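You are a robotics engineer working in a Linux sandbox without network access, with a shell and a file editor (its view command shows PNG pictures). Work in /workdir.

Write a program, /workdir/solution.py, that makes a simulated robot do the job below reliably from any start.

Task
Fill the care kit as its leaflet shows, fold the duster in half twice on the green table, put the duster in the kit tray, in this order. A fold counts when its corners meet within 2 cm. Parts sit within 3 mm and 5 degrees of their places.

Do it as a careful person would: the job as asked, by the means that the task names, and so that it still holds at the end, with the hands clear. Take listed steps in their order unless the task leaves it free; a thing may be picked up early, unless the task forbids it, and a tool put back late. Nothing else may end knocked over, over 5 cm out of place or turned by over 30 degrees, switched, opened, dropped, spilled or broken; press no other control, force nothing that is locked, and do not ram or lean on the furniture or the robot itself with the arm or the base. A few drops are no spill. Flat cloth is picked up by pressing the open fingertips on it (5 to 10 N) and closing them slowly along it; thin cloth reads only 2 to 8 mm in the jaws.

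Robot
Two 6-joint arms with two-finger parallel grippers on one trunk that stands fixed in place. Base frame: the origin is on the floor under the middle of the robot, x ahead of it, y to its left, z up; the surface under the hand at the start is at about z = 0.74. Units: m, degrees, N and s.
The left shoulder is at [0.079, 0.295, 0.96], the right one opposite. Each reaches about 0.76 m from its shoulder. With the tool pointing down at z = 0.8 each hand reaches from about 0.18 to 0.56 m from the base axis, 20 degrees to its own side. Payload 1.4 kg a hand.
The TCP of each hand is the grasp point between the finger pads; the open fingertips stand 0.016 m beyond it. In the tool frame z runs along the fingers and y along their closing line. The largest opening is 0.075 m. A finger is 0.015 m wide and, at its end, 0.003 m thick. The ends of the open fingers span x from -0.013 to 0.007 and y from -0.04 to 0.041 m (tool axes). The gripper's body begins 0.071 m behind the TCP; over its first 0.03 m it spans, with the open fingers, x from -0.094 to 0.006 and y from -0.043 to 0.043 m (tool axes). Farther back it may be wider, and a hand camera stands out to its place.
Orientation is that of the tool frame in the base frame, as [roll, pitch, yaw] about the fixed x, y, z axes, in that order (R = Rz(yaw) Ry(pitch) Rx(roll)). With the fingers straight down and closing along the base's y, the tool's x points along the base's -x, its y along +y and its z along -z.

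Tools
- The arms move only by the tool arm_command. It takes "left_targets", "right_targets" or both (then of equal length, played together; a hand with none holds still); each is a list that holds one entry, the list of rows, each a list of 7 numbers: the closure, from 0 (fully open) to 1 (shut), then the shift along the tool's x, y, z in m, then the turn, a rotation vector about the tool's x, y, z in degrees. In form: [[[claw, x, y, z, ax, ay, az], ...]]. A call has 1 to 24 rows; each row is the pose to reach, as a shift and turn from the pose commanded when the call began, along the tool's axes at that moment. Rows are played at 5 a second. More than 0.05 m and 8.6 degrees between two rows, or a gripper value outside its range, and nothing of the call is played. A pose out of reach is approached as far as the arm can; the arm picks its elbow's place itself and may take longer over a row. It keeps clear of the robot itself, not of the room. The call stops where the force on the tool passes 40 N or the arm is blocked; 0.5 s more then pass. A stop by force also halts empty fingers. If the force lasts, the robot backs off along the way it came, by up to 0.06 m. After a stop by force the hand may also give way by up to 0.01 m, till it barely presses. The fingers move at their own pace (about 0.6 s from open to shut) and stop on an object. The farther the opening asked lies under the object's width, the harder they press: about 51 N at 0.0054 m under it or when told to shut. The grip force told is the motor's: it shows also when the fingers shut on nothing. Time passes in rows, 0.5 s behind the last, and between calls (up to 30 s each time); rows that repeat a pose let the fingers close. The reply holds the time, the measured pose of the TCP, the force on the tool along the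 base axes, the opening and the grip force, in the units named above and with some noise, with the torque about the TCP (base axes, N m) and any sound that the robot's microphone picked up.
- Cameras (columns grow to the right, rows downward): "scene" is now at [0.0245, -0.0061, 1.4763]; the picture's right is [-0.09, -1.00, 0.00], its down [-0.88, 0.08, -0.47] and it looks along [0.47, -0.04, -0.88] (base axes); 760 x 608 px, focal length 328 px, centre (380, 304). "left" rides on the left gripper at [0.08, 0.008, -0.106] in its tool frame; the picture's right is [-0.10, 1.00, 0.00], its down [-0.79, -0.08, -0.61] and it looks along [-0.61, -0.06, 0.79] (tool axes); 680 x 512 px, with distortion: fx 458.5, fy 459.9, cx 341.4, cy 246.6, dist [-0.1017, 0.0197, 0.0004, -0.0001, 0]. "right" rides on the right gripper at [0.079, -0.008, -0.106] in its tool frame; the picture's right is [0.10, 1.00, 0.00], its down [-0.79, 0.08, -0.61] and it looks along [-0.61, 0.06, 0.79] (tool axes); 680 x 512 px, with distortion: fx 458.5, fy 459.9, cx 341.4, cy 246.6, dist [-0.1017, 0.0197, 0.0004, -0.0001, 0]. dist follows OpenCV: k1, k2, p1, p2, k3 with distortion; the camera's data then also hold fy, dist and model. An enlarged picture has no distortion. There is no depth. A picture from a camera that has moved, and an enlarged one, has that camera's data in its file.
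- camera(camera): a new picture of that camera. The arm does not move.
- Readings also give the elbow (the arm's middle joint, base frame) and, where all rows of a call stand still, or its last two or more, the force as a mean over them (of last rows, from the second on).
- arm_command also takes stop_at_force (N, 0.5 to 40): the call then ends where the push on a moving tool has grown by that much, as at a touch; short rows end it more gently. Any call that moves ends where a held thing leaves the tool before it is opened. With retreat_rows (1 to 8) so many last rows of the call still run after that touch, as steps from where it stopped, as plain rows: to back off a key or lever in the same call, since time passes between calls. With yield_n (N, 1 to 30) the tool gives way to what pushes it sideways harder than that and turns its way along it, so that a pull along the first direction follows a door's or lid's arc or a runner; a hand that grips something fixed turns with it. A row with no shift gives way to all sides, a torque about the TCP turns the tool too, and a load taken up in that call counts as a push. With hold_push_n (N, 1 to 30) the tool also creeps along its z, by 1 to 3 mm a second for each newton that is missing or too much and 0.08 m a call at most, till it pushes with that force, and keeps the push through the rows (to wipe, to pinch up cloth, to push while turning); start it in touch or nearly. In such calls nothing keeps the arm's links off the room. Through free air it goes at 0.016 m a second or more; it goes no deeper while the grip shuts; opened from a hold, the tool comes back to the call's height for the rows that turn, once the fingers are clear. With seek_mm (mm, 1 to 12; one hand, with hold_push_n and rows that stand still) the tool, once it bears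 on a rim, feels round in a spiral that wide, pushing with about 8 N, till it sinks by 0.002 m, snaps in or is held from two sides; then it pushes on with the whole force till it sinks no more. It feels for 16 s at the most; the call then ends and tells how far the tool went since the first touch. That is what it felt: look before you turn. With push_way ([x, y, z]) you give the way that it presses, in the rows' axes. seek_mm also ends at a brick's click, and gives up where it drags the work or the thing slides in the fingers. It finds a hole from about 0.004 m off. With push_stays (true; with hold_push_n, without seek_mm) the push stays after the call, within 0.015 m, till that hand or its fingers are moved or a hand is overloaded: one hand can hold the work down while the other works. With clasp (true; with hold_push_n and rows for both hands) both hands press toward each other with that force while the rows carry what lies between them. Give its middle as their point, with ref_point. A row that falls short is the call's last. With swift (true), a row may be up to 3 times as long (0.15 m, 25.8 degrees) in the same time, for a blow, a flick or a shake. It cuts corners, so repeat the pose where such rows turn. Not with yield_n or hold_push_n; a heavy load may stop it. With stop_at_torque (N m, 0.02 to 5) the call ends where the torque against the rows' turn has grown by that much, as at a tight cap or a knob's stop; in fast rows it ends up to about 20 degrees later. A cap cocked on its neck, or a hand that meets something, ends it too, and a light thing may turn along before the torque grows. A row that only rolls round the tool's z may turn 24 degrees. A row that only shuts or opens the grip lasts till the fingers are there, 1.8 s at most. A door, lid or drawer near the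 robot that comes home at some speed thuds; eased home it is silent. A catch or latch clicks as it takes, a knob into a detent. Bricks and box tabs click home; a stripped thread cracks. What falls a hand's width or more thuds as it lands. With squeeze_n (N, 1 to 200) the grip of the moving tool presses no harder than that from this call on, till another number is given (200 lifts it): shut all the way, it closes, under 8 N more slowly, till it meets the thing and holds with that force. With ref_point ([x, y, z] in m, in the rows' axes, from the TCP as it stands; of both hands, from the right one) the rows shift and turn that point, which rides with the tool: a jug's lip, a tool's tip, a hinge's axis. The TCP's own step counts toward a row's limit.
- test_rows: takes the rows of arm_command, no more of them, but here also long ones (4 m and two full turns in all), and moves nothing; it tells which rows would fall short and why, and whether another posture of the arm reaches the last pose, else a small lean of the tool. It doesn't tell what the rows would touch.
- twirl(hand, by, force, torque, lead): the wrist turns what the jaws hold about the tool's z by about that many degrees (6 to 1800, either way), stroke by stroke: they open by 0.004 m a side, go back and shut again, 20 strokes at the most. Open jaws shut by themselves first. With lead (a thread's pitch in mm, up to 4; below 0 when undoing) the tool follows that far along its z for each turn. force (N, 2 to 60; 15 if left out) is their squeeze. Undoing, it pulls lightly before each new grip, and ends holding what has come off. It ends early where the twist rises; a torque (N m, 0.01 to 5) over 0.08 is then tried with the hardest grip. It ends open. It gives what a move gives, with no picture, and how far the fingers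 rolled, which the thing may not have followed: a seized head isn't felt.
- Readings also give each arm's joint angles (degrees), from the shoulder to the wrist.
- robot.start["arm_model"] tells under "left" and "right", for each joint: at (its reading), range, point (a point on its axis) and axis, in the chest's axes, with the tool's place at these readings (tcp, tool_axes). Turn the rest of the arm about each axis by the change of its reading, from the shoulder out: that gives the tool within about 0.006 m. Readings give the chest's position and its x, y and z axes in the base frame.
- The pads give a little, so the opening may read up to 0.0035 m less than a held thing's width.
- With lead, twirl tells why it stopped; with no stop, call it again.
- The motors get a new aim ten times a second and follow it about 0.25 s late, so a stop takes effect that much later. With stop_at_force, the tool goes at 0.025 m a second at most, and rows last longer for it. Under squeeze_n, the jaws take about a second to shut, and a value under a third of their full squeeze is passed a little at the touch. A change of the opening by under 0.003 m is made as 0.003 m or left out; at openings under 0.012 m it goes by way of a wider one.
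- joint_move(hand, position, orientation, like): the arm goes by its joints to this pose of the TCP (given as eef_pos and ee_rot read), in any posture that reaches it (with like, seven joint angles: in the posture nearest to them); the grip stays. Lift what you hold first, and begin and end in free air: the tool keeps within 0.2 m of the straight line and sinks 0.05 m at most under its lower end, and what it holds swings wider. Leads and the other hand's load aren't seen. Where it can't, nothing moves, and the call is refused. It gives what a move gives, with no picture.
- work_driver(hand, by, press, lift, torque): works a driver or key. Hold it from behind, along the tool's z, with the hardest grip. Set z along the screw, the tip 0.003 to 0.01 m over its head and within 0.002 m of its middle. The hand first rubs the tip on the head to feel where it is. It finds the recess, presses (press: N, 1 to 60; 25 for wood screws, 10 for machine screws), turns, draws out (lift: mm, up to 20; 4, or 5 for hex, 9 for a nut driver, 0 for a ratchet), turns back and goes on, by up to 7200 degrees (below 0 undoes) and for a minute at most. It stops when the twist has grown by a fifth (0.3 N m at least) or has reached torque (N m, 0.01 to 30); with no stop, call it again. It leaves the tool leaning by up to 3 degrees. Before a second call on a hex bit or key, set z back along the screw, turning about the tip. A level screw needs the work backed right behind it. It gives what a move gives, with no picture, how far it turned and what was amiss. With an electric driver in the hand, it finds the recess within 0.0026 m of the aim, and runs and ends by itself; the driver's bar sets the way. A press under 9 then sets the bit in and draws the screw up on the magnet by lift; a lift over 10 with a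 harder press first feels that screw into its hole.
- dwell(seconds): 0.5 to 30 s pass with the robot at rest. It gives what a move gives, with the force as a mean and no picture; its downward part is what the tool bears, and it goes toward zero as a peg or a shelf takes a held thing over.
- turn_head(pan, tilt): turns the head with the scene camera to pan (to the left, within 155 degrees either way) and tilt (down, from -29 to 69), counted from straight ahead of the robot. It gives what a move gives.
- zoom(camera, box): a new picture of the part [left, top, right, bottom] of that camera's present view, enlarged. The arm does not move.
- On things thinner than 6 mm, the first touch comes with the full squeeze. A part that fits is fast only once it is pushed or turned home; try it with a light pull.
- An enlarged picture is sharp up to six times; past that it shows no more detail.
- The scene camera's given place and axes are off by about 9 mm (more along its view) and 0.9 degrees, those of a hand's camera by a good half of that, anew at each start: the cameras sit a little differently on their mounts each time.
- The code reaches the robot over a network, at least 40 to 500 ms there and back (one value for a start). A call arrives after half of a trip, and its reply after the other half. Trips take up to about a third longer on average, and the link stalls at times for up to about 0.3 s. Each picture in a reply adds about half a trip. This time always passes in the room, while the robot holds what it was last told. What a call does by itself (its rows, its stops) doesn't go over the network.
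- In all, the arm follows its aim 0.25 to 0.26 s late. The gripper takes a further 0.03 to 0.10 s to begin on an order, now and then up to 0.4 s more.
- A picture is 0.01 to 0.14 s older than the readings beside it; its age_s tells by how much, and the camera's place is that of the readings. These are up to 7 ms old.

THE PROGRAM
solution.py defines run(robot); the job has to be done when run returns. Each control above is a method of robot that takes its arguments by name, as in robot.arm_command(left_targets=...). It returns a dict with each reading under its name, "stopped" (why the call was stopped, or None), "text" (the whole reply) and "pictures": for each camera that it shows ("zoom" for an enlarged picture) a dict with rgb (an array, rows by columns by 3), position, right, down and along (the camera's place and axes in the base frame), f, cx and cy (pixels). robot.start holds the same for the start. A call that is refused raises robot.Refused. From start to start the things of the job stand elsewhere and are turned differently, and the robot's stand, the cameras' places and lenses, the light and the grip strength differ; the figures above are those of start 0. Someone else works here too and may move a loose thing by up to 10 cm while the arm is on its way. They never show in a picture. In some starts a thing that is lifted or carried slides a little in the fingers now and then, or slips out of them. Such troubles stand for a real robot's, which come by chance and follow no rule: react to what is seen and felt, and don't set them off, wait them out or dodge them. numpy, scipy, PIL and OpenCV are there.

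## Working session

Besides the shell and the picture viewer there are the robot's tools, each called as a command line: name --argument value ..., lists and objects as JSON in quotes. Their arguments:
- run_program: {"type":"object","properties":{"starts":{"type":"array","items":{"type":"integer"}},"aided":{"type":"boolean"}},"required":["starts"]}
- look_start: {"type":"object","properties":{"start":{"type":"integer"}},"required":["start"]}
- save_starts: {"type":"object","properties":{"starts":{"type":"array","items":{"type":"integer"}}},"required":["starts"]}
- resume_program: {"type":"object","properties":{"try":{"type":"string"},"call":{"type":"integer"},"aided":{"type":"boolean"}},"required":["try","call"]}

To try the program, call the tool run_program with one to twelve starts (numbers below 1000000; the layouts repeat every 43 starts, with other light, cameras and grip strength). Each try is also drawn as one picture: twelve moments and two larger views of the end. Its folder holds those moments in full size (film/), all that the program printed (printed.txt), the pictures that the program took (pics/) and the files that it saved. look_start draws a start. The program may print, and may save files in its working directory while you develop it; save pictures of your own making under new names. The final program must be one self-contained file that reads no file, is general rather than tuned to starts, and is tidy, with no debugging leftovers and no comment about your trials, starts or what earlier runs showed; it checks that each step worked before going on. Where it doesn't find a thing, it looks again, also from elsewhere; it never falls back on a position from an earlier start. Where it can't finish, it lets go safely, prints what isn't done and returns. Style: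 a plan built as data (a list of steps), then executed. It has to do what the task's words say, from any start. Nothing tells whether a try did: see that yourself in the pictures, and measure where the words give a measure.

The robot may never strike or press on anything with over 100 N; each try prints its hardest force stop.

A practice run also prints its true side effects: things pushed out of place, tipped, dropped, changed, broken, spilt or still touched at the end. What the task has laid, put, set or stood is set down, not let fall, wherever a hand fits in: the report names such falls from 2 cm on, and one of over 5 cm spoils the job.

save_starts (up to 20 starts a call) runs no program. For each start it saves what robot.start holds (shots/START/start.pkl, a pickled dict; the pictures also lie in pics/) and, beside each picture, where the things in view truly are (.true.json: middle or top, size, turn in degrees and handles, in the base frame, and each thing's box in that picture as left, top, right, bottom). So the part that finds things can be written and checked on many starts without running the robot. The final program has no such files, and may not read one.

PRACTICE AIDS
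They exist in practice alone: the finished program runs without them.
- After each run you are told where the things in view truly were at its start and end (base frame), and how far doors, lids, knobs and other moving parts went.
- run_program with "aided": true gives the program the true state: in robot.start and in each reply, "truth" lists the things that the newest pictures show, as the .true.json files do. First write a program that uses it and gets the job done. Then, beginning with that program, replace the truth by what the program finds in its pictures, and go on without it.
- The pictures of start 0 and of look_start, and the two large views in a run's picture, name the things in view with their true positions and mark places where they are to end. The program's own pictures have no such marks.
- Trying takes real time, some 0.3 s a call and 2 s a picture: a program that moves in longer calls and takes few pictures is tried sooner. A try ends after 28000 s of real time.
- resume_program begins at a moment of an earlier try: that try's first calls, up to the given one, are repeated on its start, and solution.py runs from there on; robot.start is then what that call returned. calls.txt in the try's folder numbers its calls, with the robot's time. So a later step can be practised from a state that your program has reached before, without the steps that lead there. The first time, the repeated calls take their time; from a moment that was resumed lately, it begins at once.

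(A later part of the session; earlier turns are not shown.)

```bash
cd /workdir && cat src/d_things.py src/e_arm.py
```

```text
# ---------------------------------------------------------------- table and duster

TABLE_SIZE = np.array([0.616, 0.897])
TABLE_TONE = np.array([-0.12, -0.12])
DUSTER_SIDE = 0.323
DUSTER_Z = TABLE_Z + 0.001


def colour_cast(view):
    """The camera's colour cast, judged by the green table top."""
    pixels = np.stack(np.meshgrid(*(np.arange(0, n, 4) for n in view.size)), -1)
    level, red, blue = view.tones[::4, ::4].transpose(2, 0, 1)
    spot = view.on_plane(pixels, TABLE_Z)
    table = ((np.abs(spot[..., 0] - 0.53) < 0.3) & (np.abs(spot[..., 1]) < 0.55) & (level > 4.2)
             & (np.abs(red + blue + 0.26) < 0.09) & (np.abs(red - blue - 0.03) < 0.25))
    if table.sum() < 50:
        return np.zeros(2)
    return np.array([np.median(red[table]), np.median(blue[table])]) - TABLE_TONE


def greenness(view):
    """About 1 on the green table, lit or in shadow, and 0 on everything else."""
    red, blue = view.tones[..., 1], view.tones[..., 2]
    return np.clip((-red - blue - 0.09) / 0.1, 0, 1) * np.clip((0.22 - red + blue) / 0.1, 0, 1)


def yellowness(view):
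    """About 1 on the yellow duster and 0 on the table, the tray and the robot."""
    red, blue = view.tones[..., 1], view.tones[..., 2]
    return np.clip((-blue - 0.27) / 0.14, 0, 1) * np.clip((-red - blue - 0.27) / 0.1, 0, 1)


def table_corners(place):
    signs = np.array([[-1, 1], [-1, -1], [1, -1], [1, 1]])
    corners = np.c_[signs * TABLE_SIZE / 2, np.zeros(4)] @ about_z(np.degrees(place[2])).T
    return corners + (place[0], place[1], TABLE_Z)


def table_edges(place, near_side=True):
    c = table_corners(place)
    return joined([segment(c[i], c[(i + 1) % 4], 80) for i in range(0 if near_side else 1, 4)])


def find_table(view):
    """The table's middle and turn, roughly, or None."""
    cell, best = 0.005, (0.25, None)
    inner, outer = (np.round((TABLE_SIZE + grown) / cell / 2).astype(int) * 2 for grown in (0.0, 0.06))
    band = np.pad(np.pad(np.zeros(inner - 12), 6, constant_values=1), 6, constant_values=-1).astype(np.float32)
    grid = np.stack(np.meshgrid(np.arange(-0.1, 1.3, cell), np.arange(-0.9, 0.9, cell), [TABLE_Z], indexing="ij"), -1)[:, :, 0]
    for turn in range(-20, 21, 2):
        spots = grid @ about_z(turn).T
        score = cv2.matchTemplate(sample(greenness(view), view.project(spots))[..., 0], band, cv2.TM_CCORR)
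        score /= (band > 0).sum()
        if score.max() > best[0]:
            row, column = np.array(np.unravel_index(score.argmax(), score.shape)) + outer // 2
            best = score.max(), np.r_[spots[row, column, :2], np.radians(turn)]
    return best[1]


def fit_table(wide, close, place):
    """Lays the table's rim on its pictures. Returns the table's place and the scene camera's mounting error.

    The robot's stand may hide the near side, so that side counts only at the end, and only where it agrees.
    """
    mean = np.r_[np.zeros(6), place]
    sigma = np.r_[0.005, 0.005, 0.009, [0.009] * 3, 0.1, 0.1, 0.1]
    x, green = mean, {id(view): greenness(view) for view in [wide] + close}
    for views, reach, near_side in (([wide], 9, False), ([wide], 4, False), (close, 6, False), (close, 3, False),
                                    (close, 5, True), (close, 3, True)):
        points, tangents = table_edges(x[6:], near_side)
        seen = []
        for view in views:
            edges = find_edges(view.nudged(x), points, tangents, reach, green[id(view)] * 100)
            sides = edges.pixels[:, None] + edges.normals[:, None] * np.array([-7, -4, 4, 7])[:, None]
            across = sample(green[id(view)], sides)[..., 0] if len(sides) else np.zeros((0, 4))
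            clean = (across[:, :2].min(1) > 0.7) & (across[:, 2:].max(1) < 0.4)
            seen.append((view, Edges(*(part[clean] for part in edges))))

        def residuals(x):
            points = table_edges(x[6:], near_side)[0]
            return np.concatenate([misfit(view.nudged(x), points, edges) for view, edges in seen])

        x = solve(residuals, x, mean, sigma, reach / 3)[0]
    return x[6:], x[:6], int((np.abs(residuals(x)) < 1).sum())


def duster_rim(view, z=DUSTER_Z):
    """The duster's outline on the table, anticlockwise with a point every 4 mm, or None."""
    mask = cv2.morphologyEx((yellowness(view) > 0.5).astype(np.uint8), cv2.MORPH_OPEN, np.ones((3, 3)))
    pixels = border(mask)
    if len(pixels) < 100:
        return None
    points = ndimage.gaussian_filter1d(view.on_plane(pixels, z), 2, axis=0, mode="wrap")
    way = np.r_[0, np.cumsum(norm(np.diff(points, axis=0)))]
    points = np.stack([np.interp(np.arange(0, way[-1], 0.004), way, c) for c in points.T], 1)
    tangents = unit(np.roll(points, -1, 0) - np.roll(points, 1, 0))
    edges = find_edges(view, points, tangents, 3)
    points[edges.index] = view.on_plane(edges.pixels, z)
    return points, tangents



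def duster_corners(rim):
    """The four corners on an outline: near left, near right, far right, far left."""
    points = rim[0]
    turn = (cv2.minAreaRect((points[:, :2] * 1000).astype(np.float32))[2] + 45) % 90 - 45
    corners = []
    for way in (135, 225, 315, 45):
        tip = (points @ about_z(turn + way)[:, 0]).argmax()
        sides = [points[(tip + sign * np.arange(2, 7)) % len(points), :2] for sign in (-1, 1)]
        normals = np.array([np.linalg.svd(side - side.mean(0))[2][1] for side in sides])
        offsets = [normal @ (side.mean(0) - points[tip, :2]) for normal, side in zip(normals, sides)]
        step = np.linalg.lstsq(normals, offsets, rcond=0.3)[0]
        corners.append(points[tip] + np.r_[step, 0.0] * (norm(step) < 0.006))
    return np.array(corners)


def fingertip_pixels(view, expected):
    """Where the two dark fingertips end in a picture that has the duster behind them, or None."""
    level, tips = view.smooth.max(2), []
    for column, row in expected.astype(int):
        left, top = max(column - 110, 0), max(row - 110, 0)
        window = level[top:row + 130, left:column + 110]
        dark, light = np.percentile(window, 3), np.median(window[:40])
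        rows, columns = np.nonzero(largest_patch(window < (2 * dark + light) / 3))
        if light < 1.7 * dark or len(rows) < 500 or rows.min() < 5:
            return None
        tips.append([left + columns[rows <= rows.min() + 4].mean(), top + rows.min() - 1.0])
    return np.array(tips)


def contrast(view):
    """The picture as colour more than brightness, so that shadows count for little."""
    return view.tones * np.float32([25, 150, 150])


def fit_edges(view, prior, edges, free, least=40):
    """The nudge that lays known edges on a picture and its covariance, or None if too few of them match."""
    colours = contrast(view)
    wander = view.focal[0] * np.sqrt(np.trace(prior[3:, 3:]) + np.trace(prior[:3, :3]) / 0.3 ** 2)
    x = np.zeros(6)
    if wander > 15:
        shift = best_shift(view, *edges, min(3 * wander, 90), colours, free)
        x[3:5] = shift[::-1] * (1, -1) / view.focal
    for reach in [r for r in (20, 13, 9) if r < 2 * wander] + [6, 4, 3]:
        found = find_edges(view.nudged(x), *edges, reach, colours if reach > 4 else None, free)
        x, spread = solve(lambda x: misfit(view.nudged(x), edges[0], found), x, np.zeros(6), prior, reach / 3)
    matching = (np.abs(misfit(view.nudged(x), edges[0], found)) < 1.2).sum()
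    if matching < max(least, 0.6 * len(found.index)):
        return None
    return x, np.linalg.inv((np.linalg.inv(spread) + 7 * np.linalg.inv(prior)) / 8)


# ---------------------------------------------------------------- the arms

WIDEST = 0.075
WRIST = np.array([-0.044, 0.0, -0.1663])
UPPER_ARM, FOREARM, WRIST_LINK, SHOULDER_OUT = 0.264, 0.2522, 0.074, 0.02
FINGERTIP = np.array([0.003, 0.0, 0.016])
TIP_CORNERS = np.array([[0.005, -0.0392, 0.016], [0.005, 0.0392, 0.016]])
# A finger's sections from its tip back: z, thickness, and x of its two edges.
FINGER = np.array([[0.016, 0.0035, -0.003, 0.006], [0.011, 0.0045, -0.008, 0.006],
                   [-0.010, 0.0085, -0.022, 0.006], [-0.054, 0.025, -0.052, 0.006], [-0.071, 0.027, -0.066, 0.006]])

# What the readings leave out, and how large each part of it may be.
JOINTS, SAG, BASE_SHIFT, BASE_TURN, LINKS, MOUNT = (slice(a, b) for a, b in
                                                    ((0, 6), (6, 9), (9, 12), (12, 15), (15, 18), (18, 24)))
BIAS_SPREAD = np.r_[0.012, 0.025, 0.025, 0.045, 0.035, 0.035, 0.035, 0.06, 0.1,
                    0.014, 0.01, 0.005, 0.007, 0.014, 0.007, [0.002] * 3, [0.004] * 3, [0.007] * 3]
PLAY = np.diag(np.r_[[0.0006] * 3, [0.002] * 3] ** 2)


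def finger_points(opening, side):
    """Points all over one finger, in the tool frame."""
    z = np.r_[np.arange(0.016, -0.02, -0.004), np.arange(-0.02, -0.072, -0.0085)]
    thick, back, front = (np.interp(-z, -FINGER[:, 0], column) for column in FINGER.T[1:])
    return np.vstack([np.c_[back + (front - back) * a, side * (opening / 2 + thick * b), z]
                      for a in np.linspace(0, 1, 6) for b in (0, 1)])


def box_points(low, high, pitch=0.012):
    return np.stack(np.meshgrid(*(np.linspace(a, b, 2 + int((b - a) / pitch)) for a, b in zip(low, high))), -1).reshape(-1, 3)


class Arm:
    """One arm. Its readings are some degrees off, so it learns their bias from what its camera sees."""

    def __init__(self, name, start):
        self.name, self.side = name, 1 if name == "left" else -1
        self.base = np.array([0.06, 0.3 * self.side, 0.96])
        self.bias, self.doubt = np.zeros(len(BIAS_SPREAD)), np.diag(BIAS_SPREAD ** 2)
        self.opening = WIDEST
        self.update(start)

    def update(self, reply):
        angles = reply[self.name + "_ee_rot"]
        self.reading = Pose(np.array(reply[self.name + "_eef_pos"], float),
                            Rotation.from_euler("xyz", angles, degrees=True).as_matrix())
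        self.width = reply[self.name + "_gripper_width"]
        self.force = np.array(reply[self.name + "_ft_force"], float)

    def skeleton(self, reading):
        """Shoulder, elbow, the two wrist joints, and the axis that the arm bends about."""
        wrist = reading.outward(WRIST)
        ahead = unit(flat(wrist - self.base))
        across = np.cross(UP, ahead)
        pitch = wrist - WRIST_LINK * unit(reading.axes[:, 2] - across * (reading.axes[:, 2] @ across))
        shoulder = self.base + SHOULDER_OUT * ahead
        span, line = norm(pitch - shoulder), unit(pitch - shoulder)
        along = (span ** 2 + UPPER_ARM ** 2 - FOREARM ** 2) / (2 * span)
        elbow = shoulder + line * along + np.cross(line, across) * np.sqrt(max(UPPER_ARM ** 2 - along ** 2, 0.0))
        return shoulder, elbow, pitch, wrist, across

    def true(self, reading, bias=None):
        """Where the tool is when it reads so."""
        bias = self.bias if bias is None else bias
        *chain, across = self.skeleton(reading)
        links = unit(np.diff(chain, axis=0))
        axes = UP, across, across, across, np.cross(across, links[2]), reading.axes[:, 2]
        weight = reading.outward([-0.03, 0.0, -0.11])
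        turns = bias[JOINTS].copy()
        turns[1:4] += bias[SAG] * ((weight - chain[:3]) @ np.cross(across, UP))
        pose = reading.shifted(bias[LINKS] @ links)
        for point, axis, turn in reversed(list(zip([self.base, *chain, chain[3]], axes, turns))):
            pose = pose.turned_about(point, turned(axis * turn))
        return pose.turned_about(self.base, turned(bias[BASE_TURN])).shifted(bias[BASE_SHIFT])

    def aim(self, pose):
        """What the tool has to read to be at a pose."""
        reading = pose
        for _ in range(3):
            got = self.true(reading)
            reading = Pose(reading.at + pose.at - got.at, pose.axes @ got.axes.T @ reading.axes)
        return reading

    @property
    def pose(self):
        return self.true(self.reading)

    def leeway(self, pose):
        """How far a pose is inside the arm's limits, a degree of a joint counting as 2 mm. Below 0 it is outside."""
        reading = self.aim(pose)
        shoulder, elbow, pitch, wrist, across = self.skeleton(reading)
        link, forearm, span = unit(wrist - pitch), unit(pitch - elbow), norm(pitch - shoulder)
        bend = np.degrees(np.arctan2(np.cross(forearm, link) @ across, forearm @ link))
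        roll = np.degrees(np.arccos(np.clip(reading.axes[:, 0] @ np.cross(across, link), -1, 1)))
        return min(UPPER_ARM + FOREARM - span, span - 0.13, norm(flat(wrist - self.base)) - 0.09,
                   0.002 * (88 - abs(bend - 13.8)), 0.002 * (118 - roll))

    def reaches(self, pose, spare=0.01):
        return self.leeway(pose) > spare

    def drawn_in(self, pose):
        """The pose, moved toward the arm's base as far as its reach requires."""
        inward = unit(flat(self.base - pose.at))
        nearer = (pose.shifted(inward * way) for way in np.arange(0, 0.2, 0.004))
        return next((p for p in nearer if self.reaches(p)), pose)

    def heading_to(self, point):
        return bearing(point - self.base)

    def camera(self, view, bias):
        """Where the camera was that took a picture at the present reading."""
        tool = self.true(self.reading, bias)
        axes = tool.axes @ turned(bias[MOUNT][3:]) @ self.reading.axes.T @ view.axes
        return Pose(tool.outward(self.reading.inward(view.eye) + bias[MOUNT][:3]), axes)

    def free_of_hand(self, view):
        """1 where the picture shows the room, 0 where it may show the hand itself."""
        free, pose = np.ones(view.size[::-1], np.float32), self.pose
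        shapes = [finger_points(self.width, side) for side in (-1, 1)]
        for shape in shapes + [box_points((-0.09, -0.068, -0.085), (0.008, 0.068, -0.062))]:
            hull = cv2.convexHull(np.round(view.project(pose.outward(shape))).astype(np.int32))
            cv2.fillConvexPoly(free, hull, 0.0)
            cv2.polylines(free, [hull], True, 0.0, int(6 * view.pixels_per_mm(pose.at)))
        return free

    def learn_tips(self, view, pixels):
        """Takes in where the corners of the open fingertips appear in a picture."""
        def residuals(bias):
            corners = self.true(self.reading, bias).outward(TIP_CORNERS)
            return (view.placed(*self.camera(view, bias)).project(corners) - pixels).ravel()

        for scale in (40.0, 8.0):
            bias = solve(residuals, self.bias, self.bias, self.doubt, scale, 8)[0]
        self.bias, self.doubt = solve(residuals, bias, self.bias, self.doubt, 1.5)

    def learn(self, view, fit):
        """Takes in a picture of known things and returns it in its true place, or None if they don't match.

        `fit` gets the picture where it should be and the covariance of that; it returns a nudge and its covariance.
        """
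        expected = self.camera(view, self.bias)
        slope = slopes(lambda bias: expected.gap(self.camera(view, bias)), self.bias, np.eye(len(self.bias)) * 0.01) / 0.01
        prior = slope @ self.doubt @ slope.T + PLAY
        view = view.placed(*expected)
        found = fit(view, prior)
        if found is None or found[0] @ np.linalg.solve(prior, found[0]) > 60:
            return None
        gain = self.doubt @ slope.T @ np.linalg.inv(prior)
        self.bias = self.bias + gain @ found[0]
        self.doubt = self.doubt - gain @ (prior - found[1]) @ gain.T
        return view.nudged(found[0])


# ---------------------------------------------------------------- moving and looking

ROWS_A_CALL = 24
TRAVEL_Z = 0.88


def row_count(start, end, step, degrees):
    gap = start.gap(end)
    return int(max(norm(gap[:3]) / step, np.degrees(norm(gap[3:])) / degrees)) + 1


class Trouble(Exception):
    """Something that the job needs has not worked."""


class Body:
    """The robot's controls, in true poses."""

    def __init__(self, robot):
        self.robot = robot
        self.left, self.right = self.arms = Arm("left", robot.start), Arm("right", robot.start)
        self.stopped = None

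    def call(self, control, **arguments):
        reply = getattr(self.robot, control)(**arguments)
        for arm in self.arms:
            arm.update(reply)
        self.stopped = reply["stopped"]
        return reply["text"]

    def picture(self, camera, box=None):
        if box is None:
            return self.robot.camera(camera=camera)["pictures"][camera]
        return self.robot.zoom(camera=camera, box=[int(v) for v in box])["pictures"]["zoom"]

    def play(self, rows, limp=False, **options):
        """Plays, for each arm, rows of (reading, opening). Returns whether they ran to their end.

        A limp load may seem to leave the jaws while it shifts in them; then the rows go on.
        """
        while any(rows.values()):
            limits = (0.1, 18) if options.get("swift") else (0.045, 8)
            lead_in = max(row_count(arm.reading, steps[0][0], *limits) for arm, steps in rows.items())
            targets = {}
            for arm, steps in rows.items():
                steps[:1] = [(arm.reading.toward(steps[0][0], (i + 1) / lead_in), steps[0][1]) for i in range(lead_in)]
                gaps = [(arm.reading.gap(reading), opening) for reading, opening in steps[:ROWS_A_CALL]]
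                targets[arm.name + "_targets"] = [[[float(1 - opening / WIDEST), *gap[:3].tolist(), *np.degrees(gap[3:]).tolist()]
                                                   for gap, opening in gaps]]
            last = re.search(r"stopped in row (\d+)", self.call("arm_command", **targets, **options))
            played = max(int(last[1]), 1) if last else ROWS_A_CALL
            for arm, steps in rows.items():
                arm.opening = steps[:played][-1][1]
                del steps[:played]
            if self.stopped and not (limp and "left the tool" in self.stopped):
                return False
        return True

    def rows_through(self, paths, step, degrees=6.5, before=None):
        """Rows that take each arm through its poses in straight lines, the arms in step with each other."""
        rows = before or {arm: [] for arm in paths}
        for poses in zip(*paths.values()):
            legs = {arm: (rows[arm][-1][0] if rows[arm] else arm.reading, arm.aim(pose)) for arm, pose in zip(paths, poses)}
            count = max(row_count(a, b, step, degrees) for a, b in legs.values())
            for arm, (a, b) in legs.items():
                rows[arm] += [(a.toward(b, (i + 1) / count), arm.opening) for i in range(count)]
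        return rows

    def move(self, paths, step=0.03, **options):
        return self.play(self.rows_through(paths, step), **options)

    def settle(self, poses, within=0.001, tries=3):
        """Corrects what the soft joints have left of a move."""
        for _ in range(tries):
            gaps = {arm: arm.pose.gap(pose) for arm, pose in poses.items()}
            off = {arm: [poses[arm]] for arm, gap in gaps.items() if norm(gap[:3]) + 0.06 * norm(gap[3:]) > within}
            if not off or not self.move(off, step=0.01):
                return

    def grip(self, arms, opening, rows=1, **options):
        steps = {arm: [(arm.reading, w) for w in np.linspace(arm.opening, opening, rows + 1)[1:]] for arm in arms}
        return self.play(steps, **options)

    def travel(self, arm, pose, height=TRAVEL_Z):
        """Goes up, over everything on the table, and down to a pose. The wrist never rolls round by its back."""
        start, end = arm.pose.raised_to(height), pose.raised_to(height)
        ring = min(0.25, *(norm(flat(p.at - arm.base)) for p in (start, end)))
        swings = [arm.heading_to(p.at) for p in (start, end)]
        rolls = [(bearing(np.cross(p.axes[:, 1], UP)) - swing + 180) % 360 - 180 for p, swing in zip((start, end), swings)]
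        upright = [Pose(p.at, about_z(-swing - roll) @ p.axes) for p, swing, roll in zip((start, end), swings, rolls)]
        path = []
        for share in np.linspace(0, 1, 5):
            at, axes = upright[0].toward(upright[1], share)
            at = at + unit(flat(at - arm.base)) * max(0.0, ring - norm(flat(at - arm.base)))
            path.append(arm.drawn_in(Pose(at, about_z(arm.heading_to(at) + np.interp(share, (0, 1), rolls)) @ axes)))
        rows = self.rows_through({arm: path[:1] * 2}, 0.04)
        rows = self.rows_through({arm: path[1:] + path[-1:]}, 0.08, 15, rows)
        if not self.play(self.rows_through({arm: [pose]}, 0.03, before=rows), swift=True):
            raise Trouble(f"the {arm.name} arm was stopped on its way: {self.stopped}")

    def park(self, arm):
        """Takes an arm aside, out of the head's view of the table."""
        pose = Pose(arm.base + (0.07, 0.26 * arm.side, 0.02), attitude(75 * arm.side, 0))
        if norm(arm.pose.at - pose.at) > 0.05:
            self.travel(arm, pose)


def leaning(arm, tool_point, at, turn=0.0, least=0, most=56):
    """The least leaning pose within reach that brings a point of the tool to a place, or None."""
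    for lean in range(least, most + 1, 2):
        pose = placing(tool_point, at, attitude(arm.heading_to(at) + turn, lean))
        if arm.reaches(pose):
            return pose
    return None
```

```bash
cd /workdir && cat src/g_cell.py dev/devx.py
```

```text
# ---------------------------------------------------------------- the workplace

HEAD_TILT = 54
# Where each hand looks at the duster from: ahead and outward of its middle, height, turn and lean.
SIGHTS = ((-0.10, 0.04, 0.97, 0, 0), (-0.03, 0.0, 0.93, 35, 10), (-0.14, 0.10, 0.89, 0, 28), (0.03, 0.10, 0.90, -30, 20),
          (0.08, 0.03, 0.88, 0, 30), (-0.06, -0.10, 0.88, 0, 14), (-0.10, 0.02, 0.88, -35, 4))


class Cell(Body):
    """The robot with what it knows of its table."""

    def __init__(self, robot):
        super().__init__(robot)
        self.head = self.table = self.rim = None
        self.mount, self.casts = np.zeros(6), {}

    def from_head(self, at=None, half_width=0.28):
        """A picture from the head, whole or enlarged about a point."""
        box = None
        if at is not None:
            half = np.array([1.0, 0.8]) * half_width * 1000 * self.head.pixels_per_mm(at)
            middle = np.clip(self.head.project(at), half, self.head.size - half)
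            box = np.r_[middle - half, middle + half]
        return View(self.picture("scene", box), self.casts["scene"]).nudged(self.mount)

    def from_hand(self, arm, box=None):
        """A picture from a hand, in the place that its readings give."""
        return View(self.picture(arm.name, box), self.casts.get(arm.name, (0.0, 0.0)))

    def survey_table(self):
        for arm in self.arms:
            self.park(arm)
        for pan, tilt in ((0, HEAD_TILT), (0, HEAD_TILT + 8), (10, HEAD_TILT), (-10, HEAD_TILT)):
            self.call("turn_head", pan=pan, tilt=tilt)
            picture = self.picture("scene")
            self.casts["scene"] = colour_cast(View(picture))
            self.head, self.mount = View(picture, self.casts["scene"]), np.zeros(6)
            place = find_table(self.head)
            if place is None:
                continue
            close = [self.from_head(at_height(place, TABLE_Z) + (x, y, 0)) for x in (-0.16, 0.16) for y in (0.25, -0.25)]
            self.table, self.mount, matching = fit_table(self.head, close, place)
            if matching > 120:
                self.head = self.head.nudged(self.mount)
                return
        raise Trouble("the green table was not found")

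    def survey_duster(self):
        rim = duster_rim(self.from_head())
        if rim is None:
            raise Trouble("the duster was not found")
        self.rim = duster_rim(self.from_head(rim[0].mean(0), 0.27))

    def landmarks(self):
        points, tangents = table_edges(self.table)
        open_side = (points[:, 0] < self.table[0]) | (points[:, 1] > self.table[1] + 0.2)
        return joined([self.rim, (points[open_side], tangents[open_side])])

    def sight(self, arm):
        """A picture from a hand, from which its arm learns where it truly is. None if nothing known is in it."""
        return arm.learn(self.from_hand(arm),
                         lambda view, prior: fit_edges(view, prior, self.landmarks(), arm.free_of_hand(view)))

    def find_fingertips(self, arm):
        middle = self.rim[0].mean(0)
        for height, back in ((0.88, 0.08), (0.91, 0.1), (0.86, 0.04)):
            self.travel(arm, leaning(arm, np.zeros(3), at_height(middle - back * unit(flat(middle - arm.base)), height)))
            view = self.from_hand(arm, (150, 66, 530, 352))
            pixels = fingertip_pixels(view, view.project(arm.reading.outward(TIP_CORNERS)))
            if pixels is not None:
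                return arm.learn_tips(view, pixels)
        raise Trouble(f"the {arm.name} fingertips could not be made out")

    def calibrate(self, arm):
        self.grip([arm], WIDEST)
        self.find_fingertips(arm)
        middle, seen = flat(self.rim[0].mean(0)), 0
        for ahead, outward, height, turn, lean in SIGHTS:
            pose = leaning(arm, np.zeros(3), middle + (ahead, outward * arm.side, height), turn * arm.side, lean)
            if pose is not None:
                self.travel(arm, pose)
                seen += self.sight(arm) is not None
        self.park(arm)
        if seen < 4:
            raise Trouble(f"the {arm.name} hand's camera did not recognise the table")


import pickle, time
np.set_printoptions(precision=3,suppress=True,linewidth=170)
LAY={0: [0.423, 0.032, 0.535, -0.02], 1: [0.499, -0.004, 0.585, -0.07], 2: [0.413, 0.119, 0.535, 0.08], 3: [0.499, 0.02, 0.585, -0.02], 4: [0.439, 0.134, 0.535, 0.08], 5: [0.474, 0.029, 0.585, -0.02], 6: [0.479, 0.073, 0.585, 0.03], 7: [0.445, -0.034, 0.535, -0.07], 8: [0.434, 0.024, 0.535, -0.02], 9: [0.51, 0.149, 0.585, 0.08], 10: [0.489, 0.084, 0.585, 0.03], 11: [0.488, -0.079, 0.585, -0.12], 12: [0.475, -0.006, 0.585, -0.07], 13: [0.467, 0.133, 0.585, 0.08], 14: [0.537, 0.109, 0.635, 0.03], 15: [0.488, 0.064, 0.585, 0.03], 16: [0.4, 0.08, 0.485, 0.03], 17: [0.524, 0.063, 0.635, 0.03], 18: [0.504, 0.03, 0.585, -0.02], 19: [0.426, -0.011, 0.535, -0.07], 20: [0.42, 0.011, 0.535, -0.02], 21: [0.408, 0.133, 0.535, 0.08], 22: [0.378, 0.077, 0.485, 0.03], 23: [0.506, -0.032, 0.585, -0.07], 24: [0.457, 0.019, 0.585, -0.02], 25: [0.465, 0.018, 0.585, -0.02], 26: [0.427, -0.013, 0.535, -0.07], 27: [0.459, -0.087, 0.585, -0.12], 28: [0.435, 0.049, 0.535, -0.02], 29: [0.549, 0.019, 0.635, -0.02], 30: [0.452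, 0.068, 0.535, 0.03], 31: [0.47, -0.03, 0.585, -0.07], 32: [0.539, 0.084, 0.635, 0.03], 33: [0.536, -0.031, 0.635, -0.07], 34: [0.5, 0.069, 0.585, 0.03], 35: [0.533, 0.014, 0.635, -0.02], 36: [0.497, 0.062, 0.585, 0.03], 37: [0.484, 0.116, 0.585, 0.03], 38: [0.487, 0.066, 0.585, 0.03], 39: [0.503, 0.123, 0.585, 0.08], 40: [0.422, -0.031, 0.535, -0.07], 41: [0.469, 0.074, 0.585, 0.03], 42: [0.528, 0.115, 0.635, 0.08]}
def layout(robot):
    T=robot.start['truth']; k=[t for t in T if t['name']=='duster'][0]['centre'][:2]+[t for t in T if t['name']=='green table'][0]['top'][:2]
    return min(LAY,key=lambda s:norm(np.subtract(LAY[s],k)))
def to_map(c,P):
    t=c.true_table; return (np.array(P,float)-[t[0],t[1],0])@about_z(np.degrees(c.table[2])).T+[c.table[0],c.table[1],0]
def setup(robot,arms=(0,1)):
    c=Cell(robot); c.true_table=[t for t in robot.start['truth'] if t['name']=='green table'][0]['top']
    c.survey_table(); c.survey_duster()
    for i in arms: c.calibrate(c.arms[i])
    return c
def shot(c,at,w=0.25):
    half=np.array([1,.8])*w*1000*c.head.pixels_per_mm(at); m=c.head.project(at)
    return c.robot.zoom(camera='scene',box=[int(v) for v in np.r_[m-half,m+half]])['truth']
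def cloth(c,tag,at=None,w=.25):
    T=shot(c,c.rim[0].mean(0) if at is None else at,w); t=[t for t in T if t['name']=='duster'][0]; C=to_map(c,t['own_corners'])
    open('tags.txt','a').write(f"{tag.replace(' ','_')} {c.robot.pics}\n")
    print(tag,(C*1e3-[0,0,740]).round().astype(int).tolist(),'top',t['top_z'],'open',t['lies_open']); return C
def mm(v): return (np.asarray(v)*1e3).round(1).tolist()
import builtins, traceback
_log=open('log.txt','w')
def print(*a): builtins.print(*a,file=_log,flush=True)
class Proxy:
    def __init__(s,r): s.r=r; s.start=r.start; s.Refused=r.Refused; s.f=open('replies.txt','w'); s.n=0; s.pics=0
    def __getattr__(s,name):
        def call(**k):
            r=getattr(s.r,name)(**k); s.n+=1; s.pics+=name in('camera','zoom')
            s.f.write(f"#{s.n} {name} { {a:(len(b[0]) if 'targets' in a else b) for a,b in k.items()} }\n")
            if name not in('camera','zoom'): s.f.write(r['text']+'\n')
            s.f.flush(); return r
        return call
def run(robot):
    t0=time.time()
    try: experiment(Proxy(robot))
    except Exception: print(traceback.format_exc()[-600:])
    print('real',round(time.time()-t0))
def dump(c,name):
    c.call('dwell',seconds=.5); print('DUMP',name,c.robot.n)
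    slim=lambda v:{k:x for k,x in v.__dict__.items() if k not in('rgb','smooth','tones')}
    pickle.dump(dict(arms=[(a.bias,a.doubt,a.opening) for a in c.arms],head=slim(c.head),rest={k:v for k,v in c.__dict__.items() if k not in('robot','left','right','arms','head')}),open(name+'.pkl','wb'))
def restore(robot,path):
    S=pickle.load(open(path,'rb')); c=Cell(robot); c.__dict__.update(S['rest']); c.head=object.__new__(View); c.head.__dict__.update(S['head'])
    for a,(b,d,o) in zip(c.arms,S['arms']): a.bias,a.doubt,a.opening=b,d,o
    return c
def next_job():
    import json; Q=json.load(open('/workdir/dev/queue.json')); json.dump(Q[1:],open('/workdir/dev/queue.json','w')); print('JOB',Q[0]); return Q[0]
def cached(robot,s,run='033',name='fold2'):
    c=restore(robot,f'/workdir/runs/{run}_start{s}/{name}.pkl'); c.left.opening=c.right.opening=WIDEST
    c.park(c.left); c.park(c.right); c.call('turn_head',pan=0,tilt=HEAD_TILT); return c
```

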